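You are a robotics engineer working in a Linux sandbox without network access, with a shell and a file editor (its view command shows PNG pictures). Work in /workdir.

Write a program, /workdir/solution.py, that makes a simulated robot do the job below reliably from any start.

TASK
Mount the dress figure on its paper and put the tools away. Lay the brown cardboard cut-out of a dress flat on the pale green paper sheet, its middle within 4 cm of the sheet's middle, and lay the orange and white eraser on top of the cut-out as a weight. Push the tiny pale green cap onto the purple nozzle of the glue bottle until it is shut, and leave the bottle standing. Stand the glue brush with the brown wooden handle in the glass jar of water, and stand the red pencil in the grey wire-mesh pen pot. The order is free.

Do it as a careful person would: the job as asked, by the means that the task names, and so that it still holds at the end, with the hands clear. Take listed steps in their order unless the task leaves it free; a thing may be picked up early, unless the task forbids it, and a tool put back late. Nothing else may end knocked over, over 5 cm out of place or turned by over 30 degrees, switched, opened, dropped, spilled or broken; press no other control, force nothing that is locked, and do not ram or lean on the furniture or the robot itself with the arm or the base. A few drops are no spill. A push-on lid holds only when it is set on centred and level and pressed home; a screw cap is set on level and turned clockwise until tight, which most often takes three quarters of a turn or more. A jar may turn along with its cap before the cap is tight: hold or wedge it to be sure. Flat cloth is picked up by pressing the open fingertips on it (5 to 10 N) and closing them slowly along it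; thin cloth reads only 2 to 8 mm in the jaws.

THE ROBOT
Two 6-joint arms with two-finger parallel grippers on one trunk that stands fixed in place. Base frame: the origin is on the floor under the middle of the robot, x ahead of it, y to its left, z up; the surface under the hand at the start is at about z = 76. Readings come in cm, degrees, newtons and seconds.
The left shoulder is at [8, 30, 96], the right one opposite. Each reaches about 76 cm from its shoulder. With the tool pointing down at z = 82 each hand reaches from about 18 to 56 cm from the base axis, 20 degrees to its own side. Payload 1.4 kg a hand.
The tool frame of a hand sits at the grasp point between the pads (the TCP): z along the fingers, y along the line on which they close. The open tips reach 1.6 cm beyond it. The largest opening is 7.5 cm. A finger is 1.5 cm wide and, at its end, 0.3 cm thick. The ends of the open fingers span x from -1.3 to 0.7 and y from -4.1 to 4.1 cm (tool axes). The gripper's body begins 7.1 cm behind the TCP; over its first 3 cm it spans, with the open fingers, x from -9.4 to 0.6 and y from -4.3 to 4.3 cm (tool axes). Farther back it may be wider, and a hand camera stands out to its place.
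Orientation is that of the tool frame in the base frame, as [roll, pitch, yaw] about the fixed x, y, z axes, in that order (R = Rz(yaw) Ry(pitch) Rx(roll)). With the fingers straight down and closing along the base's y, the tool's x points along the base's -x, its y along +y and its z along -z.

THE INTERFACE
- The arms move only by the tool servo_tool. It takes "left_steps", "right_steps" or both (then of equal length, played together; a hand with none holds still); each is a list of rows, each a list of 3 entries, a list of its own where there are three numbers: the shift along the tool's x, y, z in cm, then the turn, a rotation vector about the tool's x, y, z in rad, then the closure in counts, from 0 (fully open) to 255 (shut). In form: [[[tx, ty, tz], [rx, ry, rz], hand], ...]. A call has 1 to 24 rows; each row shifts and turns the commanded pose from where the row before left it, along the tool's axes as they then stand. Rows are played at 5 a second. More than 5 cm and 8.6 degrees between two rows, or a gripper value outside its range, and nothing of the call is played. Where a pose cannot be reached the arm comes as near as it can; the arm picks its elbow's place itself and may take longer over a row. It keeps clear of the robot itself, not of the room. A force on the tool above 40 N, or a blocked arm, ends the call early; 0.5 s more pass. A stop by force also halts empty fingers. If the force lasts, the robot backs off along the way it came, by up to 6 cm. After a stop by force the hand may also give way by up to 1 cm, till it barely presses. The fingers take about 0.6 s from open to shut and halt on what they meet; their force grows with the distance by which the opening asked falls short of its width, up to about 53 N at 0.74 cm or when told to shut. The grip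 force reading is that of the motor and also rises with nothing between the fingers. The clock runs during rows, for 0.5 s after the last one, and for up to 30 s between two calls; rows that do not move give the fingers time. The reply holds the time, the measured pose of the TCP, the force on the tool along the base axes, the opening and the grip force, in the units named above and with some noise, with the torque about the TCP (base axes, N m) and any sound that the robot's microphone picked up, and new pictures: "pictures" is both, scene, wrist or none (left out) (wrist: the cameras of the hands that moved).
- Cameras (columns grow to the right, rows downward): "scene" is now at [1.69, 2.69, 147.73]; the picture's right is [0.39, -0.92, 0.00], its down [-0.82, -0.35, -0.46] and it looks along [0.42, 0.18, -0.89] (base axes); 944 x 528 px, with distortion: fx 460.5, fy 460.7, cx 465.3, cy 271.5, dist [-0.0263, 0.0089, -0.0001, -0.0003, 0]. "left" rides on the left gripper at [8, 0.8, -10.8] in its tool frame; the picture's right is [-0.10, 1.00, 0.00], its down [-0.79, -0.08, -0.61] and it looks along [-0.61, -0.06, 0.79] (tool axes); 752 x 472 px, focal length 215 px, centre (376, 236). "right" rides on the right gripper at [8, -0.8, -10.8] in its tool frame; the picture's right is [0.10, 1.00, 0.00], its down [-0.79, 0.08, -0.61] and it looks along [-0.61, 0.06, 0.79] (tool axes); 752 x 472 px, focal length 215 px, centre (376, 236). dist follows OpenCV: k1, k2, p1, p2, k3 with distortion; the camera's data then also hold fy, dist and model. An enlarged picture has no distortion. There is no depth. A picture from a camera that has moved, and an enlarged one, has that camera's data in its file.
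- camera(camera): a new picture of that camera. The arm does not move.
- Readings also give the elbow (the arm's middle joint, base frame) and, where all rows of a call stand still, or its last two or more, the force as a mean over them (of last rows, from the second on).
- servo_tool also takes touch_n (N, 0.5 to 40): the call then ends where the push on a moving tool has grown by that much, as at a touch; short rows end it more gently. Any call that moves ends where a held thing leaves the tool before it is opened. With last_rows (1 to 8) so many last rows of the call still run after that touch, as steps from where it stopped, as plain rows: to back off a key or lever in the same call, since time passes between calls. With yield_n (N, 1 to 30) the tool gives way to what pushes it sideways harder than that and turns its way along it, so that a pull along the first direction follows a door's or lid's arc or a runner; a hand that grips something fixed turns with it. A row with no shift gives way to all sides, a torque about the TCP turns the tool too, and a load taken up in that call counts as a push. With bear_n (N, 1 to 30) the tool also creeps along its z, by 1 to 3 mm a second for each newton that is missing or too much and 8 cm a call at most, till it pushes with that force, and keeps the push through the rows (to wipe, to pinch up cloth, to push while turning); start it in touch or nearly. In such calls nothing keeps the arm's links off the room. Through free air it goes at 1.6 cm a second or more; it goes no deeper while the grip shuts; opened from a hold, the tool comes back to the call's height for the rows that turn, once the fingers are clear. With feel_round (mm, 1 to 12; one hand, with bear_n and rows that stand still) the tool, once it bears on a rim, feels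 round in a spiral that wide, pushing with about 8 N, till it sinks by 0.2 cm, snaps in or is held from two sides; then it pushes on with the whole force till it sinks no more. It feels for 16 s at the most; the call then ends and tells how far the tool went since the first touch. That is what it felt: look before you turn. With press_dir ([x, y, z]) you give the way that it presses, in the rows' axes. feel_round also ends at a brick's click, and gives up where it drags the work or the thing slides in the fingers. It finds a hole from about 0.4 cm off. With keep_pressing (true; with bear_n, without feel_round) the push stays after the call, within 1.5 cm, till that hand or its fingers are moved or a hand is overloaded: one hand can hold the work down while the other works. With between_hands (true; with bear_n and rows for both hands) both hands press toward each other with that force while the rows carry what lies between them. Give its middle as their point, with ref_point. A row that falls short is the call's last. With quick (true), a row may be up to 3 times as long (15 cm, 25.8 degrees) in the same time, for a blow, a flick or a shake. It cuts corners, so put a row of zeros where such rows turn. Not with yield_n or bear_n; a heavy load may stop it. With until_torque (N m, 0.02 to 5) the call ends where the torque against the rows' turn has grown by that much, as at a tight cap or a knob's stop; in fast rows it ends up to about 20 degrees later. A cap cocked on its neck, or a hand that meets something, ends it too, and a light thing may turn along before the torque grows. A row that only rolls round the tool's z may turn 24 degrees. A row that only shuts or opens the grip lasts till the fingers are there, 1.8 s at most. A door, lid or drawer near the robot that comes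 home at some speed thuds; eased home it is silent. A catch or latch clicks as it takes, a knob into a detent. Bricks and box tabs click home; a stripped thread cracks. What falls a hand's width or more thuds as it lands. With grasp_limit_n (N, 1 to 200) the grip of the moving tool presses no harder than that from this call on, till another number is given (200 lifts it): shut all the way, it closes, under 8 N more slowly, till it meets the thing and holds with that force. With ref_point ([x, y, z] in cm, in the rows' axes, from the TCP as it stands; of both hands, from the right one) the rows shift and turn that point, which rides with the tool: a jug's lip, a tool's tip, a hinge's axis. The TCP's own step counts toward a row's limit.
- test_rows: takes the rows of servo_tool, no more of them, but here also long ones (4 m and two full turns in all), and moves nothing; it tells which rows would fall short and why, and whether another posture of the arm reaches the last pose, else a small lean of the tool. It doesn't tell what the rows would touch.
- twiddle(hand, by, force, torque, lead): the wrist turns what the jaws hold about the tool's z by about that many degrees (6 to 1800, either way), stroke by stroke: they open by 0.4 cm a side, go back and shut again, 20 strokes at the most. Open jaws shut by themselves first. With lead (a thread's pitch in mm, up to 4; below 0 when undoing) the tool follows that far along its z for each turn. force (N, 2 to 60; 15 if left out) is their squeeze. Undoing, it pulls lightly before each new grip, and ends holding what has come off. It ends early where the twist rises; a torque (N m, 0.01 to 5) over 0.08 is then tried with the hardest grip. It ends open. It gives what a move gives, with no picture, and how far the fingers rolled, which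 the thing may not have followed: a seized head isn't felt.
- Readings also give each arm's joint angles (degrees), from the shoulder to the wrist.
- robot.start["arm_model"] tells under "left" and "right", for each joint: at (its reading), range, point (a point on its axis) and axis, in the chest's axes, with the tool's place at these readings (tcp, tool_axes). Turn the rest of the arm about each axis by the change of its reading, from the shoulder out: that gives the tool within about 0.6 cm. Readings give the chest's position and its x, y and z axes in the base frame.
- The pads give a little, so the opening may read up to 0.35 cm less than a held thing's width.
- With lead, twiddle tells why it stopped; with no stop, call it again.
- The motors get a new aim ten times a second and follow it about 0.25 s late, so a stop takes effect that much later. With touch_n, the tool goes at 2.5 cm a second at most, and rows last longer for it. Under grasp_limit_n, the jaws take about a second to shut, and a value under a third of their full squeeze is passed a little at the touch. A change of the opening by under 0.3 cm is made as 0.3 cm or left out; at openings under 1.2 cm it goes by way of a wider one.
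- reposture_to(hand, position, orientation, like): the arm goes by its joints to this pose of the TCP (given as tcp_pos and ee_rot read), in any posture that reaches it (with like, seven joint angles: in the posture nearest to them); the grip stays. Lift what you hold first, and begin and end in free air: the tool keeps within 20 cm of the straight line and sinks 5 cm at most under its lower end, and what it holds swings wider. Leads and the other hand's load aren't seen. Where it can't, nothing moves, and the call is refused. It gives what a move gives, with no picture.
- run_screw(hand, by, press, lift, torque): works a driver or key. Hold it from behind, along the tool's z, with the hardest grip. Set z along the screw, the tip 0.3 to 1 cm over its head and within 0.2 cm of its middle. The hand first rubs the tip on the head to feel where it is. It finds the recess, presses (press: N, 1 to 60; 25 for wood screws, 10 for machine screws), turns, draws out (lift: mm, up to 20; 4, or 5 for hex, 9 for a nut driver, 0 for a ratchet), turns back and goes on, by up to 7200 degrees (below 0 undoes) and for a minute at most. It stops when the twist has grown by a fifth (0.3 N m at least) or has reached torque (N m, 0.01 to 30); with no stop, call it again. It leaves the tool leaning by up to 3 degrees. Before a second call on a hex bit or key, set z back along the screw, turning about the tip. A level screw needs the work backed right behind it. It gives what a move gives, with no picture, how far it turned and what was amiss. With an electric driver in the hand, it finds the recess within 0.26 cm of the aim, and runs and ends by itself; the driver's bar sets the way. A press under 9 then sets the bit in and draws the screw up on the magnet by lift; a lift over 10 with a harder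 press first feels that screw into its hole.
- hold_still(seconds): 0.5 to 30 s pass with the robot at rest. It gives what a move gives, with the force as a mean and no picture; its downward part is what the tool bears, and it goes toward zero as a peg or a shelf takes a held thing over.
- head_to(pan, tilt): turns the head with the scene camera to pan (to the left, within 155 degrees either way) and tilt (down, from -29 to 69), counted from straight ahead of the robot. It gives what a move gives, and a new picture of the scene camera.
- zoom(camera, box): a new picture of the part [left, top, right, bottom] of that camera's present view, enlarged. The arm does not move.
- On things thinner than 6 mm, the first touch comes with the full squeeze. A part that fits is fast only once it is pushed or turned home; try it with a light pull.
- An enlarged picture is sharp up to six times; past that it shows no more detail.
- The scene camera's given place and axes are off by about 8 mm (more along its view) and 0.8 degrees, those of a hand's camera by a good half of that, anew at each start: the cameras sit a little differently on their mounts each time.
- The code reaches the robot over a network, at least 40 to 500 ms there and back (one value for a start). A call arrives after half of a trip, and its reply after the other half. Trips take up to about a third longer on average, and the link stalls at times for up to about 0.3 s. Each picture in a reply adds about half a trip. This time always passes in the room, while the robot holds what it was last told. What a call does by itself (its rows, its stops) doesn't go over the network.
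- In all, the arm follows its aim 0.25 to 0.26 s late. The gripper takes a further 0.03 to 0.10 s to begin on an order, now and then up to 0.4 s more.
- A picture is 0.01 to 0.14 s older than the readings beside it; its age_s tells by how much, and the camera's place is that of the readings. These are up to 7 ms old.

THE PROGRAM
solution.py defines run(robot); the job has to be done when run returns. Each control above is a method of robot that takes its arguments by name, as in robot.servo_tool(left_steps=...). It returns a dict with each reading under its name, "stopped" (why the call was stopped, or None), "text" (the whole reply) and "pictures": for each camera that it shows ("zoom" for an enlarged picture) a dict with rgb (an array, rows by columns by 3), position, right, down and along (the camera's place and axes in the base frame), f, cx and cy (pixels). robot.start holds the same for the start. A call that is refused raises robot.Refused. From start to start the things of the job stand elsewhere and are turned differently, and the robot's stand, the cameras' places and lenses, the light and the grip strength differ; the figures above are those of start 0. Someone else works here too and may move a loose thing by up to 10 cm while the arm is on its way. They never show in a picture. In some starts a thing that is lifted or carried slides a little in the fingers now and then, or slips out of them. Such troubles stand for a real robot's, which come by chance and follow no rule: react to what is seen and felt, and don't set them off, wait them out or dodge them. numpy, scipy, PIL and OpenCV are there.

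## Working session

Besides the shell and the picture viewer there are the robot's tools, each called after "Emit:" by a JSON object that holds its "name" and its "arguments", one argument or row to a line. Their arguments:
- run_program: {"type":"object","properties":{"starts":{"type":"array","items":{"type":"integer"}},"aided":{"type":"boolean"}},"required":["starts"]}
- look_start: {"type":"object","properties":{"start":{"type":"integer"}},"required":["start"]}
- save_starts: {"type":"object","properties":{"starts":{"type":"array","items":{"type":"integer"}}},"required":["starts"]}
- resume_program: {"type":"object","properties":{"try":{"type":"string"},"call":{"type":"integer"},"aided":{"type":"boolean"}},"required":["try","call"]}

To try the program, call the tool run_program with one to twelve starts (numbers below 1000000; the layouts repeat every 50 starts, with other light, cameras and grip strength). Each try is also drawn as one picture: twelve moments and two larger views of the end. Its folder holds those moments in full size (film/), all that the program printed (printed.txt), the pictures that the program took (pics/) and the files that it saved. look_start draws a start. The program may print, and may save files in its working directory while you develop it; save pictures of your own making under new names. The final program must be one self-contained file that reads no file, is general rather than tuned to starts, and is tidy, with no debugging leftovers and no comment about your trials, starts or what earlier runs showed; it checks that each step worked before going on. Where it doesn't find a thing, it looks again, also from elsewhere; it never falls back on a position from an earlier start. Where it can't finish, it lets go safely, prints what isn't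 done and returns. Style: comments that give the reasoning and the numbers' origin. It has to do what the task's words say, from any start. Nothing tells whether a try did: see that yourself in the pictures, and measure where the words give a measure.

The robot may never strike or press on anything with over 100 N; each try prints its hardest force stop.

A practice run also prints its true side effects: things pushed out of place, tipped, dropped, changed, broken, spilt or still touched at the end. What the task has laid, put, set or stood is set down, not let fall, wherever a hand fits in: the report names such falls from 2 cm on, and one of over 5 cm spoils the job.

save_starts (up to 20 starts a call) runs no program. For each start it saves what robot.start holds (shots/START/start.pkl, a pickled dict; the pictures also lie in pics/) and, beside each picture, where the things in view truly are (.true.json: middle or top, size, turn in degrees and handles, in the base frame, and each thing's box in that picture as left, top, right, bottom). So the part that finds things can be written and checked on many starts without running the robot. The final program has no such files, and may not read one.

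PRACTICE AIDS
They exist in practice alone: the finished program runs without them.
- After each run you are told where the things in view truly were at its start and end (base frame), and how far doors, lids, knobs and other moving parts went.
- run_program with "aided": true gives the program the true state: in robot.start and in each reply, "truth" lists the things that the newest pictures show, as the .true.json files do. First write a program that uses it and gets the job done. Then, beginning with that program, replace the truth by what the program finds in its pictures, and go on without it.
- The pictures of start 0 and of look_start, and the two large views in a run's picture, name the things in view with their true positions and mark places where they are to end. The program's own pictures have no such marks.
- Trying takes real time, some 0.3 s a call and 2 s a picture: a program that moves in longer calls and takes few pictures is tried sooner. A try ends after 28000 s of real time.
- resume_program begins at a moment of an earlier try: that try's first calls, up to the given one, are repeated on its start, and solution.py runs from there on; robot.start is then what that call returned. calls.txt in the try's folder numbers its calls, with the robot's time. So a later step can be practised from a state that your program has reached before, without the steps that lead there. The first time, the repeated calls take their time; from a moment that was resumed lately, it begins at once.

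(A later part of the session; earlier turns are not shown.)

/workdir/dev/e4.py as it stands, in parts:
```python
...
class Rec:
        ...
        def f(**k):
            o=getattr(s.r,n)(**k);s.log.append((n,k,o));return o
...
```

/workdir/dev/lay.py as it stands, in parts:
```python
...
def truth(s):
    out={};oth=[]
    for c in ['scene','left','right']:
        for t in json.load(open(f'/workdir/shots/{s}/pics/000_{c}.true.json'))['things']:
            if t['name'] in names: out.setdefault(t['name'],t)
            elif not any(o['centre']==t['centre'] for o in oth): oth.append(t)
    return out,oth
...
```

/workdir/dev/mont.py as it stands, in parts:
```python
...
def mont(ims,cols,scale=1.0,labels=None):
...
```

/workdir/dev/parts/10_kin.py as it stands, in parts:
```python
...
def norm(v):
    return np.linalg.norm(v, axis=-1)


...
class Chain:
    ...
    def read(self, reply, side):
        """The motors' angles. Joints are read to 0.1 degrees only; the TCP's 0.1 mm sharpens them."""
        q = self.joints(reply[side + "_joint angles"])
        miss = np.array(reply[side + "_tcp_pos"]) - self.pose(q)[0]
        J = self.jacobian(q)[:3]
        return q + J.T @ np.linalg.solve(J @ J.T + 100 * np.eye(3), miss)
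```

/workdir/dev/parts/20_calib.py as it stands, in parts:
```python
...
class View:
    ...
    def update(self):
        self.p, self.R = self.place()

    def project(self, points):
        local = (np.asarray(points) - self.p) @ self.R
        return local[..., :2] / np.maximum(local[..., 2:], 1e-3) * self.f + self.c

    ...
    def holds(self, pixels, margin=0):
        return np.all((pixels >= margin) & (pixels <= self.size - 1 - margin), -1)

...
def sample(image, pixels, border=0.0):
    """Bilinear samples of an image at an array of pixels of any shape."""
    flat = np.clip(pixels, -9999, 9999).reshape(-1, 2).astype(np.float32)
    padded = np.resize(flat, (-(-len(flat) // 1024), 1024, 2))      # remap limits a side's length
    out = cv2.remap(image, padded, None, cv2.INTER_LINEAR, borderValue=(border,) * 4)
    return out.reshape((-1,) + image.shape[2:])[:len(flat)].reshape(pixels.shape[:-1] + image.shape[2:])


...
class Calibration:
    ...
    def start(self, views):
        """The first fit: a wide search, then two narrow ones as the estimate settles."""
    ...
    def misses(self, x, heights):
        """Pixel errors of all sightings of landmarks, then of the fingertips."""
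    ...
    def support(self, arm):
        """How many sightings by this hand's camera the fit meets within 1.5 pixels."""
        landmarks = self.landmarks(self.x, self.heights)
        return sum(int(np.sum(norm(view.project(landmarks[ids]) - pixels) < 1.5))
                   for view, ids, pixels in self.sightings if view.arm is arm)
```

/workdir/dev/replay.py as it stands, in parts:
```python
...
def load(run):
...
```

```bash
cd /workdir; cat dev/parts/10_kin.py; cat dev/parts/20_calib.py
```

```text
import copy
import itertools

import cv2
import numpy as np
from scipy import ndimage
from scipy.optimize import least_squares, minimize
from scipy.spatial.transform import Rotation

# Lengths are in cm, angles in radians unless a name or a comment says degrees.
TABLE = 76.0
UP = np.array([0.0, 0.0, 1.0])
DOWN = np.diag([-1.0, 1.0, -1.0])       # the tool's axes with the fingers straight down
rad = np.radians


class Trouble(Exception):
    """A step did not work out; the job may look again and retry."""


# ---------------------------------------------------------------- geometry

def norm(v):
    return np.linalg.norm(v, axis=-1)


def unit(v):
    return np.asarray(v) / np.maximum(norm(v), 1e-9)[..., None]


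def wrap(angle):
    return (angle + np.pi) % (2 * np.pi) - np.pi


def turn(axis, angle):
    """Rotation matrices about x, y or z (axis 0, 1, 2), one for each angle."""
    angle = np.asarray(angle, float)
    i, j = (axis + 1) % 3, (axis + 2) % 3
    R = np.zeros(angle.shape + (3, 3))
    R[..., axis, axis] = 1
    R[..., i, i] = R[..., j, j] = np.cos(angle)
    R[..., j, i] = np.sin(angle)
    R[..., i, j] = -np.sin(angle)
    return R


def rot(vector):
    return Rotation.from_rotvec(vector).as_matrix()


def rotvec(R):
    return Rotation.from_matrix(R).as_rotvec()


def apply(R, v):
    """R @ v for stacks of matrices and of vectors."""
    return (R @ np.asarray(v, float)[..., None])[..., 0]


def inverse(R):
    return np.swapaxes(R, -1, -2)


def heading(yaw):
    return np.stack([np.cos(yaw), np.sin(yaw), np.zeros_like(yaw)], -1)


def grid(*axes):
    """All combinations of the values on the axes, as one flat array for each axis."""
    return [a.ravel() for a in np.meshgrid(*[np.asarray(a, float) for a in axes], indexing="ij")]


class Chain:
    """Closed-form kinematics of one arm, with the sizes of robot.start["arm_model"].

    The joints are counted alike for both arms: azimuth, shoulder, elbow, wrist pitch,
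    wrist swing (0 is straight) and roll. Within the joints' ranges a pose has one solution.
    """

    USED = [0, 1, 3, 4, 5, 6]           # the readings hold a seventh joint that is fixed

    def __init__(self, start, side):
        model = start["arm_model"][side]
        mirror = 1.0 if side == "left" else -1.0
        self.sign = np.array([-mirror, 1, 1, 1, -mirror, -mirror])
        limits = self.joints(np.transpose(model["range"]))
        self.low, self.high = limits.min(0), limits.max(0)
        at = self.joints(model["at"])
        base, shoulder, elbow, wrist, swing, _ = (np.array(model["point"])[self.USED]
                                                  + start["chest position"])
        self.base = np.array([base[0], base[1], shoulder[2]])
        self.lead = norm(shoulder - self.base)
        self.upper, self.fore = norm(elbow - shoulder), norm(wrist - elbow)
        self.bend = np.arccos((wrist - elbow)[2] / self.fore) - at[1] - at[2]
        link = apply(turn(2, at[0]) @ turn(1, at[1:4].sum()), UP)
        self.link = (swing - wrist) @ link
        tcp = np.array(model["tcp"]) + start["chest position"]
        self.tool = np.array(model["tool_axes"]) @ (tcp - wrist - self.link * link) * [1, 0, 1]

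    def joints(self, readings):
        return rad(np.asarray(readings, float)[..., self.USED] - [0, 0, 0, 0, 90, 0]) * self.sign

    def skeleton(self, q):
        """Shoulder, elbow, wrist and the hand's pivot; the axes of the wrist link and the tool."""
        q = np.asarray(q, float)
        plane = turn(2, q[..., 0])
        shoulder = self.base + self.lead * plane[..., 0]
        elbow = shoulder + self.upper * (plane @ turn(1, q[..., 1]))[..., 2]
        wrist = elbow + self.fore * (plane @ turn(1, q[..., 1] + q[..., 2] + self.bend))[..., 2]
        link = plane @ turn(1, q[..., 1:4].sum(-1))
        pivot = wrist + self.link * link[..., 2]
        return shoulder, elbow, wrist, pivot, link, link @ turn(0, q[..., 4]) @ turn(2, q[..., 5])

    def pose(self, q):
        *_, pivot, _, R = self.skeleton(q)
        return pivot + R @ self.tool, R

    def solve(self, p, R):
        """The joints for a pose; out of reach, the elbow's angle is NaN."""
        pivot = p - R @ self.tool - self.base
        azimuth = np.arctan2(pivot[..., 1], pivot[..., 0])
        M = turn(2, -azimuth) @ R
        swing = np.arcsin(np.clip(-M[..., 1, 2], -1, 1))
        pitch = np.arctan2(M[..., 0, 2], M[..., 2, 2]) % (2 * np.pi)
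        roll = np.arctan2(M[..., 1, 0], M[..., 1, 1])
        out = norm(pivot[..., :2]) - self.lead - self.link * np.sin(pitch)
        up = pivot[..., 2] - self.link * np.cos(pitch)
        cosine = (out**2 + up**2 - self.upper**2 - self.fore**2) / (2 * self.upper * self.fore)
        fold = np.arccos(np.where(np.abs(cosine) <= 1, cosine, np.nan))
        shoulder = np.arctan2(out, up) - np.arctan2(self.fore * np.sin(fold),
                                                    self.upper + self.fore * np.cos(fold))
        elbow = fold - self.bend
        return np.stack([azimuth, shoulder, elbow, pitch - shoulder - elbow, swing, roll], -1)

    def jacobian(self, q):
        """Shift and turn of the tool (6 rows) for each joint (6 columns)."""
        p, R = self.pose(q)
        ps, Rs = self.pose(q + 1e-4 * np.eye(6))
        return np.hstack([ps - p, rotvec(Rs @ R.T)]).T / 1e-4

    def read(self, reply, side):
        """The motors' angles. Joints are read to 0.1 degrees only; the TCP's 0.1 mm sharpens them."""
        q = self.joints(reply[side + "_joint angles"])
        miss = np.array(reply[side + "_tcp_pos"]) - self.pose(q)[0]
        J = self.jacobian(q)[:3]
        return q + J.T @ np.linalg.solve(J @ J.T + 100 * np.eye(3), miss)


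# ---------------------------------------------------------------- pictures and calibration

class View:
    """A picture without distortion. `place` gives the camera's pose as now calibrated."""

    def __init__(self, picture, place, arm=None):
        self.rgb, self.place, self.arm = picture["rgb"], place, arm
        self.f = np.array([picture["f"], picture.get("fy", picture["f"])], float)
        self.c = np.array([picture["cx"], picture["cy"]], float)
        self.size = np.array(self.rgb.shape[1::-1])
        if np.any(picture.get("dist", 0)):
            K = np.array([[self.f[0], 0, self.c[0]], [0, self.f[1], self.c[1]], [0, 0, 1]])
            self.rgb = cv2.undistort(self.rgb, K, np.array(picture["dist"], float))
        self.update()

    def update(self):
        self.p, self.R = self.place()

    def project(self, points):
        local = (np.asarray(points) - self.p) @ self.R
        return local[..., :2] / np.maximum(local[..., 2:], 1e-3) * self.f + self.c

    def local_rays(self, pixels):
        xy = (np.asarray(pixels, float) - self.c) / self.f
        return np.concatenate([xy, np.ones_like(xy[..., :1])], -1)

    def hit(self, pixels, z):
        """Where the pixels' rays meet the height z."""
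        rays = self.local_rays(pixels) @ self.R.T
        return self.p + rays * ((z - self.p[2]) / np.minimum(rays[..., 2], -1e-3))[..., None]

    def holds(self, pixels, margin=0):
        return np.all((pixels >= margin) & (pixels <= self.size - 1 - margin), -1)

    def pixels(self):
        return np.stack(np.meshgrid(np.arange(self.size[0]), np.arange(self.size[1])), -1)


def camera_pose(picture):
    u, _, vt = np.linalg.svd(np.column_stack([picture[k] for k in ("right", "down", "along")]))
    return np.array(picture["position"], float), u @ vt


def sample(image, pixels, border=0.0):
    """Bilinear samples of an image at an array of pixels of any shape."""
    flat = np.clip(pixels, -9999, 9999).reshape(-1, 2).astype(np.float32)
    padded = np.resize(flat, (-(-len(flat) // 1024), 1024, 2))      # remap limits a side's length
    out = cv2.remap(image, padded, None, cv2.INTER_LINEAR, borderValue=(border,) * 4)
    return out.reshape((-1,) + image.shape[2:])[:len(flat)].reshape(pixels.shape[:-1] + image.shape[2:])


def blur(image, sigma):
    return cv2.GaussianBlur(image, (0, 0), sigma)


def texture(rgb):
    """Band-passed log colour, which the cameras' gains and casts drop out of."""
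    level = np.log(rgb.astype(np.float32) + 25)
    return blur(level, 1.0) - blur(level, 4.0)


def fingertip(view, due):
    """The pixel of a fingertip due near `due`: the top of the dark wedge that rises from below."""
    offsets = np.stack(np.meshgrid(np.arange(-16, 16, 0.25), np.arange(-14, 24, 0.25)), -1)
    level = sample(view.rgb.mean(-1, dtype=np.float32), due + offsets)
    dark, light = np.percentile(level[-20:], 15), np.median(level[:30])
    labels, _ = ndimage.label(level < (dark + light) / 2)
    rows, columns = np.nonzero(labels == np.bincount(labels[-1], minlength=2)[1:].argmax() + 1)
    if light < 2 * dark or len(rows) == 0 or rows.min() == 0:
        return None
    top = rows < rows.min() + 6
    return due + offsets[rows.min(), 0] + [0.25 * columns[top].mean(), 0]


class Calibration:
    """Finds where the hands and cameras truly are.

    The hands lie several degrees from their readings, mostly by an offset in each joint.
    Corners seen by the scene camera are found again in the hands' pictures, and one bundle
    adjustment fits the joints' offsets, the cameras' mounts and the corners' heights to them.
    The fingertips, which a hand's camera always sees, tie its mount to the hand.
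    """

    # x holds the scene camera's shift and turn, then for each arm six joint offsets and its
    # camera's shift and turn. Their spreads are those that the interface states.
    SPREAD = np.r_[[0.8, 0.8, 1.2], rad([0.8] * 3),
                   np.tile(np.r_[rad([1.5, 1, 1, 3, 3, 3]), [0.4] * 3, rad([0.4] * 3)], 2)]
    PATCH = 11                          # half the side of a matched patch, in pixels

    def __init__(self, arms):
        self.arms, self.x = arms, np.zeros(30)
        self.reference, self.sightings, self.tips = None, [], []

    def share(self, arm, x=None):
        first = 6 + 12 * self.arms.index(arm)
        return (self.x if x is None else x)[first:first + 12]

    def scene_pose(self, given, x=None):
        x = self.x if x is None else x
        return given[0] + given[1] @ x[:3], given[1] @ rot(x[3:6])

    def mount(self, arm, x=None):
        share = self.share(arm, x)
        return arm.mount[0] + share[6:9], arm.mount[1] @ rot(share[9:])

    def hand_camera_pose(self, arm, motors, x=None):
        p, R = arm.chain.pose(motors + self.share(arm, x)[:6])
        shift, axes = self.mount(arm, x)
        return p + R @ shift, R @ axes

    def set_reference(self, view, given):
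        """Picks the landmarks: strong corners in the part of the table that the arms reach."""
        self.reference, self.given = view, given
        tex = texture(view.rgb)
        strength = sum(cv2.cornerMinEigenVal(tex[..., k], 5) for k in range(3))
        ground = view.hit(view.pixels(), TABLE)
        strength *= (ground[..., 0] > 20) & (norm(ground[..., :2]) < 105) & view.holds(view.pixels(), 12)
        peaks = np.argwhere((strength == cv2.dilate(strength, np.ones((9, 9)))) & (strength > 2e-4))
        self.corners = peaks[np.argsort(-strength[tuple(peaks.T)])][:300, ::-1].astype(float)
        self.heights = np.full(len(self.corners), 0.2)

    def landmarks(self, x, heights):
        p, R = self.scene_pose(self.given, x)
        rays = self.reference.local_rays(self.corners) @ R.T
        return p + rays * ((TABLE + heights - p[2]) / rays[:, 2])[:, None]

    def match(self, view, reach):
        """Finds the landmarks in a hand's picture, within `reach` pixels of where they are due."""
        self.reference.update()
        view.update()
        expected = texture(sample(self.reference.rgb, self.reference.project(view.hit(view.pixels(), TABLE))))
        seen, r = texture(view.rgb), self.PATCH
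        flat = self.reference.hit(self.corners, TABLE)
        sources, due = view.project(flat), view.project(self.landmarks(self.x, self.heights))
        # Past 3.5 camera heights the table is seen too flatly; the gripper fills the lower middle.
        usable = (view.holds(sources, r + 1) & view.holds(due, r + 2)
                  & (norm(flat - view.p) < 3.5 * (view.p[2] - TABLE))
                  & ~((due[:, 1] > view.c[1] - 20) & (np.abs(due[:, 0] - view.c[0]) < 180)))
        ids, pixels = [], []
        for i in np.flatnonzero(usable):
            u, v = np.rint(sources[i]).astype(int)
            left, top = np.maximum(np.rint(due[i]).astype(int) - r - reach, 0)
            window = seen[top:top + 2 * (r + reach) + 1, left:left + 2 * (r + reach) + 1]
            fit = cv2.matchTemplate(window, expected[v - r:v + r + 1, u - r:u + r + 1], cv2.TM_CCOEFF_NORMED)
            _, best, _, (a, b) = cv2.minMaxLoc(fit)
            if best > 0.65 and 0 < a < fit.shape[1] - 1 and 0 < b < fit.shape[0] - 1:
                before, after = fit[[b, b - 1], [a - 1, a]], fit[[b, b + 1], [a + 1, a]]
                fraction = 0.5 * (before - after) / (before + after - 2 * best - 1e-9)
                ids.append(i)
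                pixels.append(fraction + [left + a + r, top + b + r] + sources[i] - [u, v])
        return np.array(ids, int), np.reshape(pixels, (-1, 2))

    def agreeing(self, view, ids, pixels):
        """Keeps the matches that one turn of the camera, of under 12 degrees, explains."""
        due = unit(self.landmarks(self.x, self.heights)[ids] - view.p)
        seen = unit(view.local_rays(pixels) @ view.R.T)
        best = np.zeros(len(ids), bool)
        for pair in np.random.default_rng(0).integers(max(len(ids), 1), size=(150 * (len(ids) > 5), 2)):
            if due[pair[0]] @ due[pair[1]] < 0.99:
                guess = Rotation.align_vectors(due[pair], seen[pair])[0]
                close = norm(guess.apply(seen) - due) < 0.03
                if guess.magnitude() < rad(12) and close.sum() > best.sum():
                    best = close
        return ids[best], pixels[best]

    def start(self, views):
        """The first fit: a wide search, then two narrow ones as the estimate settles."""
        for reach, slack in ((40, 6.0), (10, 2.0), (4, 1.0)):
            self.sightings = []
            for view in views:
                found = self.match(view, reach)
                self.sightings.append((view, *(self.agreeing(view, *found) if reach > 10 else found)))
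            self.adjust(slack)

    def add(self, view):
        self.sightings.append((view, *self.match(view, 5)))
        self.adjust(1.0, rounds=3)

    def misses(self, x, heights):
        """Pixel errors of all sightings of landmarks, then of the fingertips."""
        landmarks, out = self.landmarks(x, heights), []
        for arm in self.arms:
            own = [s for s in self.sightings if s[0].arm is arm]
            poses = self.hand_camera_pose(arm, np.reshape([s[0].motors for s in own], (-1, 6)), x)
            for (view, ids, pixels), p, R in zip(own, *poses):
                local = (landmarks[ids] - p) @ R
                out.append(local[:, :2] / local[:, 2:] * view.f + view.c - pixels)
        for view, points, pixels in self.tips:
            shift, axes = self.mount(view.arm, x)
            local = (points - shift) @ axes
            out.append(local[:, :2] / local[:, 2:] * view.f + view.c - pixels)
        return np.vstack(out)

    def adjust(self, slack, rounds=8):
        """Gauss-Newton with Cauchy weights, so that moved, tall or mismatched corners drop out."""
        ids = np.concatenate([s[1] for arm in self.arms for s in self.sightings if s[0].arm is arm])
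        n = len(self.x)
        for _ in range(rounds):
            miss = self.misses(self.x, self.heights)
            J = np.zeros((len(miss), 2, n + len(self.heights)))
            for k, step in enumerate(np.diag(self.SPREAD * 1e-3)):
                J[..., k] = (self.misses(self.x + step, self.heights) - miss) / step[k]
            rise = (self.misses(self.x, self.heights + 1e-3) - miss) / 1e-3
            J[np.arange(len(ids)), :, n + ids] = rise[:len(ids)]
            weight = 1 / (1 + (norm(miss) / slack) ** 2) / slack**2
            weight[len(ids):] = 4.0
            # Most corners lie on the table or on thin things; a few stand well above it.
            over = self.heights - 0.15
            prior = np.r_[self.SPREAD**-2.0, 1 / (0.2**2 + 0.5 * np.maximum(over, 0) ** 2)]
            J, weight = J.reshape(-1, J.shape[2]), np.repeat(weight, 2)
            step = np.linalg.solve(J.T @ (J * weight[:, None]) + np.diag(prior),
                                   J.T @ (weight * miss.ravel()) + prior * np.r_[self.x, over])
            self.x, self.heights = self.x - step[:n], self.heights - step[n:]
        self.reference.update()
        for view, _, _ in self.sightings:
            view.update()

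    def support(self, arm):
        """How many sightings by this hand's camera the fit meets within 1.5 pixels."""
        landmarks = self.landmarks(self.x, self.heights)
        return sum(int(np.sum(norm(view.project(landmarks[ids]) - pixels) < 1.5))
                   for view, ids, pixels in self.sightings if view.arm is arm)
```

```bash
cd /workdir; cat dev/parts/30_motion.py; cat dev/e4.py; cat dev/replay.py; cat dev/lay.py; cat dev/mont.py
```

```text
# ---------------------------------------------------------------- moving the arms

class Arm:
    """One arm's state. `motors` are its readings; `q` and `pose` are corrected by the calibration."""

    # A joint stays put till its command leads it by about this much (friction against a soft servo).
    PLAY = rad([0.25, 0.65, 0.4, 0.2, 0.3, 0.25])

    def __init__(self, rig, side):
        start = rig.robot.start
        self.rig, self.side, self.chain = rig, side, Chain(start, side)
        self.motors = self.chain.read(start, side)
        p, R = self.chain.pose(self.motors)
        eye, axes = camera_pose(start["pictures"][side])
        self.mount = R.T @ (eye - p), R.T @ axes
        self.lead = np.zeros(6)         # by how much the command leads the motors
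        self.grip = 0

    @property
    def offset(self):
        return self.rig.calibration.share(self)[:6]

    @property
    def q(self):
        return self.motors + self.offset

    @property
    def pose(self):
        return self.chain.pose(self.q)

    def reading(self, name):
        return np.array(self.rig.reply[f"{self.side}_{name}"])

    def rows(self, path, pace):
        """Rows through the joint waypoints, eased in and out; also the command's whole change.

        At pace 1 a row is 4 cm or 7 degrees (the limits are 5 cm and 8.6 degrees). Each joint's
        command is put ahead by its play, in the direction in which it is to move.
        """
        path = np.vstack([self.motors, np.reshape(path, (-1, 6)) - self.offset])
        dense = np.vstack([path[:1]] + [np.linspace(a, b, 13)[1:] for a, b in zip(path, path[1:])])
        p, R = self.chain.pose(dense)
        turns = np.maximum(norm(rotvec(inverse(R[:-1]) @ R[1:])), np.abs(np.diff(dense, axis=0)).max(1))
        length = np.r_[0, np.cumsum(np.maximum(norm(np.diff(p, axis=0)) / 4, turns / rad(7)) / pace + 1e-9)]
        shares = np.ones(int(np.ceil(length[-1] + 1.5)) if length[-1] > 1 else 1)
        if len(shares) > 2:
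            shares[[0, -1]] = 0.45, 0.3
        marks = np.r_[0, np.cumsum(shares)] / shares.sum() * length[-1]
        aims = np.column_stack([np.interp(marks, length, joint) for joint in dense.T])
        commands, lead = [self.motors + self.lead], self.lead
        for before, aim in zip(aims, aims[1:]):
            pull = np.clip(np.abs(aim - before) / rad(0.05), 0, 1)
            lead = np.clip(lead + pull * (self.PLAY * np.sign(aim - before) - lead), -self.PLAY, self.PLAY)
            commands.append(aim + lead)
        p, R = self.chain.pose(np.array(commands))
        shifts, turns = apply(inverse(R[:-1]), np.diff(p, axis=0)), rotvec(inverse(R[:-1]) @ R[1:])
        return [[s.tolist(), t.tolist(), self.grip] for s, t in zip(shifts, turns)], commands[-1]

    def still(self, count):
        return [[[0, 0, 0], [0, 0, 0], self.grip]] * count


class Rig:
    """The robot with its calibration: plays joint paths and takes pictures."""

    def __init__(self, robot):
        self.robot, self.reply = robot, robot.start
        self.arms = [Arm(self, "left"), Arm(self, "right")]
        self.calibration = Calibration(self.arms)

    def note(self, reply, commands=()):
        """Takes in a reply's readings; `commands` are where the moved arms were told to be."""
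        self.reply, commands = reply, dict(commands)
        for arm in self.arms:
            command = commands.get(arm, arm.motors + arm.lead)
            arm.motors = arm.chain.read(reply, arm.side)
            arm.lead = command - arm.motors

    def play(self, paths, pace=1.0, rest=0, pressing=False, pictures=None, **options):
        """Moves the arms in `paths` together. Returns False if the robot cut the move short.

        In free air a command leads by the play at most, so what is beyond that is forgotten;
        in a press it is kept, so that the next move takes the load off first.
        """
        made = {arm: arm.rows(path, pace) for arm, path in paths.items()}
        count = max(len(rows) for rows, _ in made.values()) + rest
        rows = {arm: rows + arm.still(count - len(rows)) for arm, (rows, _) in made.items()}
        for part in np.array_split(np.arange(count), -(-count // 24)):
            reply = self.robot.servo_tool(
                **{arm.side + "_steps": rows[arm][part[0]:part[-1] + 1] for arm in paths}, **options,
                **({"pictures": pictures} if pictures and part[-1] == count - 1 else {}))
            whole = not reply["stopped"] and "out of reach" not in reply["text"]
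            if not whole:
                break
        self.note(reply, {arm: command for arm, (_, command) in made.items()})
        for arm in paths:
            if not whole:               # the robot has put its command back to where the arm is
                arm.lead = np.zeros(6)
            elif not pressing:
                arm.lead = np.clip(arm.lead, -arm.PLAY, arm.PLAY)
        return whole

    def scene_view(self, picture):
        given = camera_pose(picture)
        return View(picture, lambda: self.calibration.scene_pose(given))

    def hand_view(self, arm, picture):
        motors = arm.motors
        view = View(picture, lambda: self.calibration.hand_camera_pose(arm, motors), arm)
        view.motors = motors
        return view

import pickle
class Rec:
    def __init__(s,r): s.r=r;s.start=r.start;s.log=[('start',{},r.start)];s.Refused=r.Refused
    def __getattr__(s,n):
        def f(**k):
            o=getattr(s.r,n)(**k);s.log.append((n,k,o));return o
        return f
def tool(az,tilt,swing,roll): return turn(2,rad(az))@turn(1,np.pi-rad(tilt))@turn(0,rad(swing))@turn(2,rad(roll))
SURVEY=[[35,5,100,62,40,30],[-15,8,108,80,-35,50],[32,-5,112,64,20,-85],[5,25,85,25,-30,-40],[-5,50,30,80,5,-70]]
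EXTRA=[[-20,35,75,70,-65,90],[-20,35,75,70,-65,20],[0,55,25,85,0,0],[20,40,70,70,65,-90],[20,40,70,70,65,-20],[10,55,40,84,40,-60],[10,10,112,10,0,-100]]
PARK=[-75,18,81,81,0,0]
def run(robot):
    np.set_printoptions(suppress=True,precision=2,linewidth=200)
    robot=Rec(robot);rig=Rig(robot);L,R=rig.arms
    def both(q,**k): return rig.play({R:[q],L:[q*[-1,1,1,1,-1,-1]]},rest=1,**k)
    ok=[both(rad([0,24,78,76,0,0]))]
    for p in SURVEY+(EXTRA if 'truth' in robot.start else []):
        ok.append(both(rad(p),pictures='wrist'))
    ok.append(both(rad(PARK)))
    robot.head_to(pan=0,tilt=58)
    for box in ([157,100,472,276],[472,100,787,276],[157,250,472,426],[472,250,787,426]): robot.zoom(camera='scene',box=box)
    if 'truth' in robot.start:
      both(rad([0,32,72,76,0,0]))
      Z=[[0,0,0],[0,0,0],0]
      for arm in rig.arms:
        c=arm.motors.copy();out=[]
        for d in [3]+[-0.25]*10+[0.25]*10:
            p0,R0=arm.chain.pose(c);c=c+rad(d)*np.array([1,1,-1,1,1,1]);p1,R1=arm.chain.pose(c)
            r=robot.servo_tool(**{arm.side+'_steps':[[(R0.T@(p1-p0)).tolist(),rotvec(R0.T@R1).tolist(),0]]})
            out.append(np.degrees(c-arm.chain.read(r,arm.side))*[1,1,-1,1,1,1])
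        out=np.array(out);print('half width',(out[-1]-out[10])/2,'step',out[1:8,1],out[1:8,3])
    print(ok)
    pickle.dump(robot.log,open('log.pkl','wb'))
import glob,pickle,json,time,sys
for f in sorted(glob.glob('/workdir/dev/parts/*.py')): exec(compile(open(f).read(),f,'exec'))
np.set_printoptions(suppress=True,precision=2,linewidth=200)
class Fake:
    def __init__(s,start): s.start=start
def load(run):
    log=pickle.load(open(f'/workdir/runs/{run}/log.pkl','rb'))
    rig=Rig(Fake(log[0][2]));hand=[];zooms=[];tiles=[];scene=None
    for n,k,r in log[1:]:
        if 'left_tcp_pos' in r: rig.note(r)
        P=r.get('pictures',{})
        for a in rig.arms:
            if a.side in P: hand.append(rig.hand_view(a,P[a.side]))
            if n=='zoom' and k['camera']==a.side: zooms.append(rig.hand_view(a,P['zoom']))
        if 'scene' in P: scene=rig.scene_view(P['scene']);given=camera_pose(P['scene'])
        if n=='zoom' and k['camera']=='scene': tiles.append(rig.scene_view(P['zoom']))
    rig.calibration.set_reference(scene,given)
    return rig,scene,hand,zooms,tiles
import json,glob,pickle,os,sys
names=['cardboard dress cut-out','green paper sheet','eraser','glue bottle','glue bottle cap','glue brush','brush water jar','pencil','pen pot']
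def truth(s):
    out={};oth=[]
    for c in ['scene','left','right']:
        for t in json.load(open(f'/workdir/shots/{s}/pics/000_{c}.true.json'))['things']:
            if t['name'] in names: out.setdefault(t['name'],t)
            elif not any(o['centre']==t['centre'] for o in oth): oth.append(t)
    return out,oth
if __name__=='__main__':
  for s in range(20):
    o,oth=truth(s)
    st=pickle.load(open(f'/workdir/shots/{s}/start.pkl','rb'))
    print(s,st['head pan, tilt'],st['chest position'],' | '.join(f"{n.split()[-1][:4]} {o[n]['centre'][0]:.0f},{o[n]['centre'][1]:.0f},{o[n].get('yaw',0):.0f}" if n in o else n+' ?' for n in names), o['eraser']['foot_top_z'][0])
import cv2,numpy as np,sys
def mont(ims,cols,scale=1.0,labels=None):
    ims=[cv2.resize(i,None,fx=scale,fy=scale,interpolation=cv2.INTER_AREA if scale<1 else cv2.INTER_CUBIC) for i in ims]
    h=max(i.shape[0] for i in ims);w=max(i.shape[1] for i in ims)
    rows=(len(ims)+cols-1)//cols
    out=np.zeros((rows*h,cols*w,3),np.uint8)
    for k,i in enumerate(ims):
        i=i.copy()
        if i.ndim==2: i=cv2.cvtColor(i,cv2.COLOR_GRAY2BGR)
        if labels: cv2.putText(i,str(labels[k]),(3,14),cv2.FONT_HERSHEY_SIMPLEX,0.5,(0,255,255),1)
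        out[k//cols*h:k//cols*h+i.shape[0],k%cols*w:k%cols*w+i.shape[1]]=i
    return out
if __name__=='__main__':
    out=sys.argv[1];cols=int(sys.argv[2]);sc=float(sys.argv[3])
    cv2.imwrite(out,mont([cv2.imread(f) for f in sys.argv[4:]],cols,sc,[f[-28:] for f in sys.argv[4:]]))
```

```bash
cd /workdir; python3 -c "
import json
d=json.load(open('shots/0/pics/000_scene.true.json'))
print(d.keys())
for t in d['things']: print(t)
for k in d:
    if k!='things': print(k,d[k])
"; ls runs/009_start53 runs/009_start53/pics; cat /tmp/t.py
```

```text
dict_keys(['time_s', 'things'])
{'name': 'cardboard dress cut-out', 'centre': [57.0, -18.0, 76.2], 'size': [6.7, 17.2, 0.3], 'yaw': -42.0, 'tilt': 0, 'foot_top_z': [76.0, 76.3], 'box': [661, 202, 735, 284]}
{'name': 'green paper sheet', 'centre': [34.0, -7.0, 76.2], 'corners': [[44.9, -21.3, 77.4], [44.1, 8.1, 76.1], [23.1, 7.6, 76.1], [23.9, -22.0, 77.0]], 'top_z': 77.4, 'own_corners': [[23.1, 7.6, 76.1], [23.9, -22.0, 77.0], [44.9, -21.3, 77.4], [44.1, 8.1, 76.1]], 'lies_open': 1.0, 'box': [491, 249, 703, 425]}
{'name': 'eraser', 'centre': [65.8, 2.2, 76.6], 'size': [6.2, 2.2, 1.2], 'yaw': 81.0, 'tilt': 0, 'foot_top_z': [76.0, 77.2], 'box': [579, 156, 614, 177]}
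{'name': 'glue bottle', 'centre': [48.0, 12.3, 82.4], 'size': [3.9, 3.9, 12.8], 'yaw': 113.0, 'tilt': 0, 'foot_top_z': [76.0, 88.8], 'box': [506, 178, 533, 232]}
{'name': 'glue brush', 'centre': [31.8, 39.0, 76.6], 'size': [18.4, 1.9, 1.0], 'yaw': -95.0, 'tilt': 1, 'foot_top_z': [75.8, 77.3], 'box': [300, 222, 390, 269]}
{'name': 'brush water jar', 'centre': [58.0, -1.2, 80.4], 'size': [7.0, 6.8, 8.8], 'yaw': -158.0, 'tilt': 0, 'foot_top_z': [76.0, 84.8], 'box': [584, 160, 636, 220]}
{'name': 'pencil', 'centre': [46.6, 33.0, 76.4], 'size': [17.2, 0.8, 0.8], 'yaw': 107.0, 'tilt': 0, 'foot_top_z': [76.0, 76.8], 'box': [364, 187, 456, 198]}
{'name': 'pen pot', 'centre': [68.1, 15.4, 80.9], 'size': [8.0, 8.0, 9.8], 'yaw': 11.0, 'tilt': 0, 'foot_top_z': [76.0, 85.8], 'box': [515, 87, 565, 157]}
{'name': 'glue bottle cap', 'centre': [38.0, 15.0, 77.1], 'size': [1.5, 1.5, 2.3], 'yaw': -90.0, 'tilt': 0, 'foot_top_z': [76.0, 78.3], 'box': [478, 254, 486, 267]}
{'name': 'rolled paper rose', 'centre': [57.0, -48.5, 76.6], 'size': [2.5, 2.4, 1.2], 'yaw': -90.0, 'tilt': 0, 'foot_top_z': [76.0, 77.2]}
{'name': 'masking tape roll', 'centre': [65.0, 40.0, 76.9], 'size': [8.8, 8.8, 1.8], 'yaw': -90.0, 'tilt': 0, 'foot_top_z': [76.0, 77.8], 'box': [433, 99, 439, 110]}
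{'name': 'rolled paper rose', 'centre': [61.5, -52.5, 76.6], 'size': [2.5, 2.4, 1.2], 'yaw': -90.0, 'tilt': 0, 'foot_top_z': [76.0, 77.2], 'box': [889, 279, 905, 291]}
{'name': 'cardboard base', 'centre': [34.9, 64.8, 76.5], 'size': [10.6, 23.8, 1.0], 'yaw': 0.0, 'tilt': 0, 'foot_top_z': [76.0, 77.0], 'box': [170, 164, 297, 198]}
{'name': 'wooden star', 'centre': [71.0, -47.2, 76.2], 'size': [3.1, 3.2, 0.4], 'yaw': -80.0, 'tilt': 0, 'foot_top_z': [76.0, 76.4]}
{'name': 'wooden star', 'centre': [69.6, -52.6, 76.2], 'size': [3.1, 3.2, 0.4], 'yaw': -50.0, 'tilt': 0, 'foot_top_z': [76.0, 76.4]}
{'name': 'photo frame', 'centre': [77.6, 31.6, 76.5], 'size': [11.3, 15.7, 1.0], 'yaw': -90.0, 'tilt': 0, 'foot_top_z': [76.0, 77.0], 'box': [441, 56, 514, 120]}
time_s 0.0
runs/009_start53:
calls.txt
film
film.png
log.pkl
pics
printed.txt
solution.py

runs/009_start53/pics:
000_left.json
000_left.png
000_right.json
000_right.png
000_scene.json
000_scene.png
002_left.json
002_left.png
002_right.json
002_right.png
003_left.json
003_left.png
003_right.json
003_right.png
006_left.json
006_left.png
006_right.json
006_right.png
008_left.json
008_left.png
008_right.json
008_right.png
009_left.json
009_left.png
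009_right.json
009_right.png
013_scene.json
013_scene.png
014_zoom.json
014_zoom.png
015_zoom.json
015_zoom.png
016_zoom.json
016_zoom.png
017_zoom.json
017_zoom.png
exec(open('/workdir/dev/replay.py').read())
sys.path.insert(0,'/workdir/dev');from mont import mont
log=pickle.load(open('/workdir/runs/005_start0/log.pkl','rb'))
Z=[r['pictures']['zoom'] for r in log if 'zoom' in r.get('pictures',{})]
def view(pic):
    p,R=camera_pose(pic);return View(pic,lambda:(p+[0.08,0.72,0],rot(rad([-.22,.8,-2.01]))@R))
def draw(v,O,U,V,ur,vr,s):
    a,b=np.meshgrid(np.arange(*ur,1/s),np.arange(*vr,-1/s));im=sample(v.rgb,v.project(np.array(O)+a[...,None]*U+b[...,None]*V))[...,::-1].copy()
    for g in range(int(ur[0]),int(ur[1])+1): x=int((g-ur[0])*s);cv2.line(im,(x,0),(x,len(im)),(255,200,0) if g else (0,0,255),1);cv2.putText(im,str(g),(x+1,10),0,.35,(0,0,255))
    for g in range(int(vr[1]),int(vr[0])+1): y=int((vr[0]-g)*s);cv2.line(im,(0,y),(im.shape[1],y),(255,200,0) if g else (0,0,255),1);cv2.putText(im,str(g),(0,y-1),0,.35,(0,0,255))
    return im
h=lambda d:heading(rad(np.array(float(d))))
v=view(Z[5]);A=draw(v,[57,-18,76.3],h(48),h(138),(-10,10),(4,-4),45)
a,b=np.meshgrid(np.arange(-10,10,.02),np.arange(-4.5,4.5,.02));im=sample(v.rgb,v.project(np.array([57,-18,76.3])+a[...,None]*h(48)+b[...,None]*h(138))).astype(float)
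m=((np.log((im[...,0]+8)/(im[...,2]+8))>0.2)&(im.mean(-1)>55)).astype(np.uint8);c=max(cv2.findContours(m,0,1)[0],key=len)[:,0]*.02+[-10,-4.5]
mu=c.mean(0);d=np.linalg.svd(c-mu)[2];d=d*np.sign(np.diag(d))[:,None];c=(c-mu)@d.T;c-=(c.min(0)+c.max(0))/2;print(mu,d,c.max(0))
print([(float(round(x,1)),float(round(np.ptp(c[np.abs(c[:,0]-x)<.04,1])/2,2))) for x in np.arange(-8.5,8.6,.3)])
B=draw(view(Z[6]),[31.8,39,76.7],h(-95),h(-5),(-10,10),(2,-2),45);C=draw(view(Z[7]),[46.6,33,76.5],h(107),h(197),(-10,10),(1,-1),45);D=draw(view(Z[4]),[65.8,2.2,77.2],h(81),h(171),(-10,10),(2,-2),45)
left=np.vstack([A,B,C,D]);ims=[]
for k,P,r,top in ((0,[48,12.3,76],3,14),(2,[58,-1.2,76],4.5,14)):
    v=view(Z[k]);u=unit((np.array(P)-v.p)*[1,1,0]);print('slope',(v.p[2]-82)/norm((np.array(P)-v.p)[:2]));ims.append(draw(v,P,np.cross(u,UP),UP,(-r,r),(top,-4),45))
cv2.imwrite('/tmp/m.png',np.hstack([left]+[i[:len(left)] for i in ims]))
```

View /workdir/start0/pics/000_scene.png

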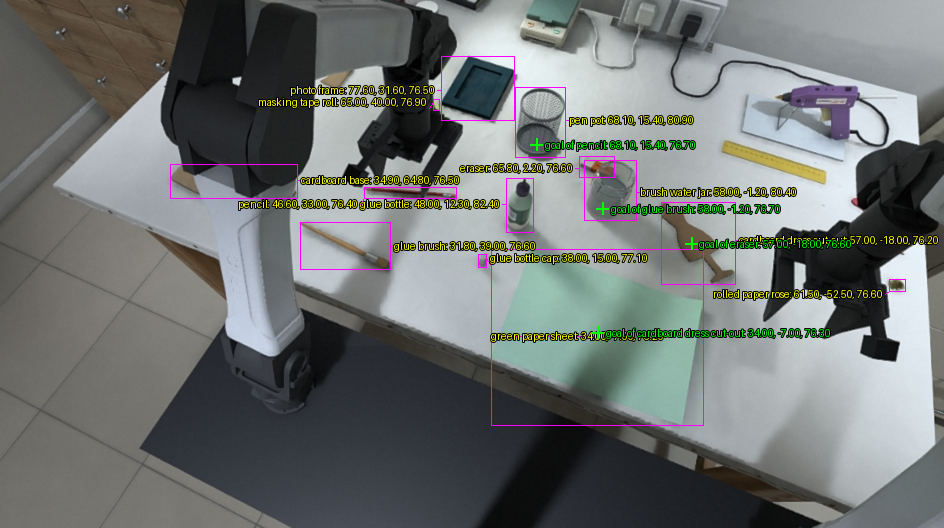

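```bash
cd /workdir; sed -i 's/np.arange(-8.5,8.6,.3)/np.arange(-8.3,8.4,.3)/' /tmp/t.py; python3 /tmp/t.py
```

```text
[-2.8  -0.21] [[ 1.   -0.02]
 [ 0.02  1.  ]] [8.44 3.36]
[(-8.3, 2.35), (-8.0, 1.76), (-7.7, 0.84), (-7.4, 0.63), (-7.1, 0.65), (-6.8, 0.66), (-6.5, 0.64), (-6.2, 0.62), (-5.9, 0.62), (-5.6, 0.63), (-5.3, 0.64), (-5.0, 0.65), (-4.7, 0.66), (-4.4, 0.64), (-4.1, 0.7), (-3.8, 3.33), (-3.5, 3.35), (-3.2, 3.34), (-2.9, 3.35), (-2.6, 3.33), (-2.3, 3.3), (-2.0, 3.27), (-1.7, 3.27), (-1.4, 3.21), (-1.1, 3.16), (-0.8, 3.1), (-0.5, 2.96), (-0.2, 2.89), (0.1, 2.81), (0.4, 2.7), (0.7, 2.55), (1.0, 2.37), (1.3, 2.19), (1.6, 2.02), (1.9, 1.84), (2.2, 1.66), (2.5, 1.48), (2.8, 1.3), (3.1, 1.31), (3.4, 1.37), (3.7, 1.41), (4.0, 1.5), (4.3, 1.6), (4.6, 1.7), (4.9, 1.74), (5.2, 1.79), (5.5, 1.84), (5.8, 2.02), (6.1, 2.19), (6.4, 1.88), (6.7, 1.19), (7.0, 0.61), (7.3, 0.59), (7.6, 0.66), (7.9, 0.74), (8.2, 0.64)]
slope 1.4249834858367632
slope 1.2033727109580186
```

View /tmp/m.png

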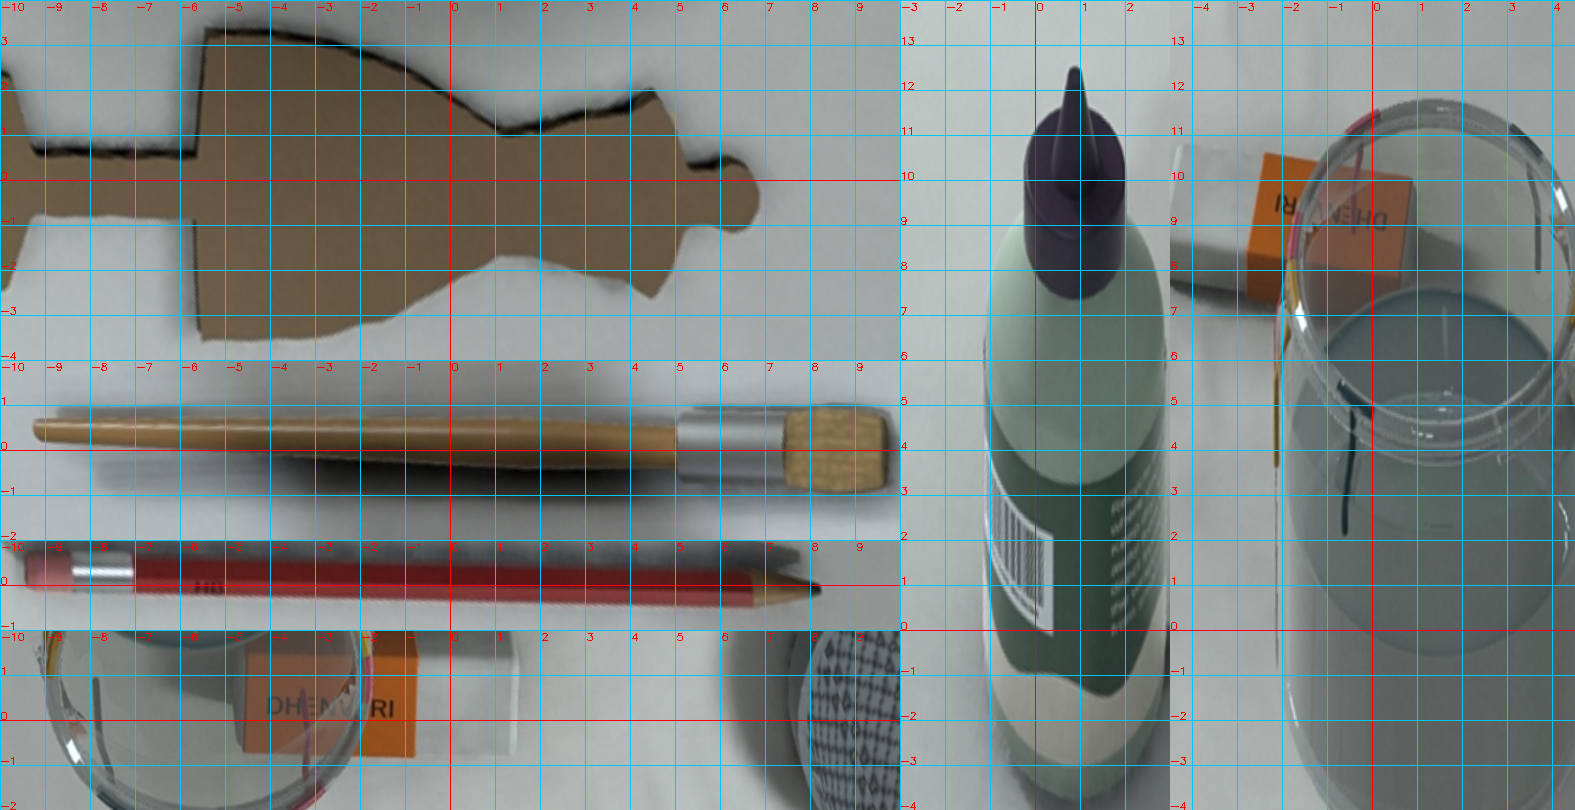

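```bash
cd /workdir
cat > /tmp/c.py <<'E'
exec(open('/workdir/dev/replay.py').read())
sys.path.insert(0,'/workdir/dev');from mont import mont;from lay import truth
import os
for s in (53,59,62,69,79,87,95,99):
    rig,scene,hand,zooms,tiles=load(f'009_start{s}')
    t=time.time();rig.calibration.start(hand);c=rig.calibration
    m=norm(c.misses(c.x,c.heights))
    print(s,round(time.time()-t,1),len(m),np.percentile(m,[25,50,75]),[c.support(a) for a in rig.arms],'h',np.percentile(c.heights,[10,50,90]))
    print('  scene',c.x[:3],np.degrees(c.x[3:6]),' L',np.degrees(c.x[6:12]),c.x[12:15],' R',np.degrees(c.x[18:24]),c.x[24:27])
    print('  white',[np.percentile(v.rgb[:200].reshape(-1,3),80,axis=0).astype(int).tolist() for v in hand[::2]])
E
python3 /tmp/c.py
```

```text
53 4.1 551 [0.58 1.   1.79] [190, 179] h [0.09 0.15 0.23]
  scene [ 0.46 -0.7  -1.35] [-0.52 -0.38 -0.4 ]  L [ 1.82 -0.8   0.92  1.99  3.78 -1.21] [ 0.61  0.27 -0.05]  R [ 0.14 -1.48  1.68  0.28  1.97 -2.28] [-0.34  0.6  -0.02]
  white [[213, 207, 189], [199, 195, 175], [216, 210, 192], [242, 238, 220], [222, 216, 197]]
59 4.0 516 [0.58 1.08 1.88] [175, 161] h [0.09 0.15 0.21]
  scene [-0.29 -0.38 -0.87] [ 0.02 -1.02 -0.99]  L [ 1.66 -1.28  1.35  0.66  0.61 -1.22] [-0.22  0.34 -0.67]  R [ 2.21 -1.26  0.8  -2.09  4.08  2.59] [-0.22 -0.35 -0.4 ]
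  white [[164, 161, 144], [169, 166, 149], [178, 175, 158], [207, 202, 178], [176, 173, 155]]
62 4.3 579 [0.52 1.06 1.94] [191, 175] h [0.09 0.15 0.23]
  scene [-1.12 -0.09 -0.68] [-0.34  0.47  0.58]  L [-1.4  -2.16  3.17 -3.85 -1.6   2.65] [ 0.29  0.02 -0.75]  R [-2.1  -1.54  2.07 -0.12 -2.47  1.28] [0.06 0.48 0.16]
  white [[192, 191, 175], [167, 172, 155], [198, 196, 180], [209, 208, 192], [190, 189, 174]]
69 3.8 393 [0.56 1.06 2.06] [138, 116] h [0.1  0.15 0.2 ]
  scene [ 0.16 -0.38 -2.55] [-0.48  0.61  0.1 ]  L [-1.11 -2.1   2.17 -3.02 -0.72 -3.84] [-0.06  0.36 -0.57]  R [-0.47 -1.07  0.75  1.2   2.58 -1.79] [ 0.38 -0.28 -0.15]
  white [[165, 163, 149], [164, 165, 151], [175, 170, 159], [202, 201, 183], [197, 191, 179]]
79 3.9 443 [0.71 1.33 2.39] [114, 136] h [0.1  0.15 0.21]
  scene [-0.4   0.35 -1.99] [-0.81  0.47  1.08]  L [ 0.52  0.27 -1.88  4.51 -0.12  3.07] [ 0.94 -0.48 -0.48]  R [-0.05  0.09 -1.29  4.22  1.81  1.93] [ 0.5   0.46 -0.19]
  white [[137, 134, 125], [197, 196, 189], [182, 179, 172], [194, 186, 175], [166, 157, 143]]
87 4.2 530 [0.64 1.11 1.94] [155, 185] h [0.09 0.15 0.22]
  scene [-0.26 -0.48 -3.4 ] [-0.44  0.18  0.57]  L [ 0.53 -1.14  0.85  0.34  1.77  2.43] [ 0.81  0.53 -1.07]  R [-0.71 -1.53  1.93  0.08  0.39  0.12] [ 0.5   0.16 -0.2 ]
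  white [[201, 197, 182], [197, 199, 179], [214, 211, 193], [239, 236, 214], [223, 218, 200]]
95 4.6 592 [0.52 1.03 1.81] [206, 197] h [0.08 0.15 0.22]
  scene [-0.32 -0.25 -0.4 ] [-0.77  0.28 -0.  ]  L [ 0.41 -1.71  1.75  0.2  -0.34 -0.28] [-0.87  0.43  0.59]  R [-0.92 -1.39  1.68  0.14 -1.62 -0.61] [ 0.23  0.2  -0.58]
  white [[213, 207, 192], [185, 184, 167], [211, 206, 191], [195, 192, 176], [213, 207, 192]]
99 4.5 612 [0.57 1.08 1.87] [203, 193] h [0.09 0.15 0.22]
  scene [ 1.38 -0.27 -0.3 ] [-0.76 -0.89 -0.66]  L [ 1.86 -0.72  1.16  2.7   0.19  0.33] [ 0.41 -0.34  0.16]  R [ 1.74 -3.29  5.15 -5.75  2.02  4.65] [-0.76 -0.12  0.12]
  white [[191, 190, 185], [164, 170, 163], [196, 195, 188], [207, 206, 195], [173, 172, 166]]
```

```bash
cd /workdir; cat > /tmp/c.py <<'E'
exec(open('/workdir/dev/replay.py').read())
sys.path.insert(0,'/workdir/dev');from mont import mont;from lay import truth
ims=[]
for s in (53,62,79,95):
    rig,scene,hand,zooms,tiles=load(f'009_start{s}');rig.calibration.start(hand)
    for v in tiles: v.update()
    T=truth(s%50)[0]
    for n in ('brush water jar','pen pot'):
        P=np.array(T[n]['centre'])
        def crop(v):
            c=v.project(P);r=8.5*v.f[0]/((P-v.p)@v.R[:,2]);a=np.linspace(-r,r,190)
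            return sample(v.rgb,c+np.stack(np.meshgrid(a,a),-1))[...,::-1]
        ok=lambda v:(P-v.p)@v.R[:,2]>5 and v.holds(v.project(P),30)
        t=min(tiles,key=lambda v:norm(v.project(P)-v.c))
        hv=sorted([v for v in hand if ok(v)],key=lambda v:norm(P-v.p))[:3]
        ims+=[crop(v) for v in ([t]+hv+[scene]*3)[:4]]
cv2.imwrite('/tmp/m.png',mont(ims,8))
E
python3 /tmp/c.py
```

```text
(no output)
```

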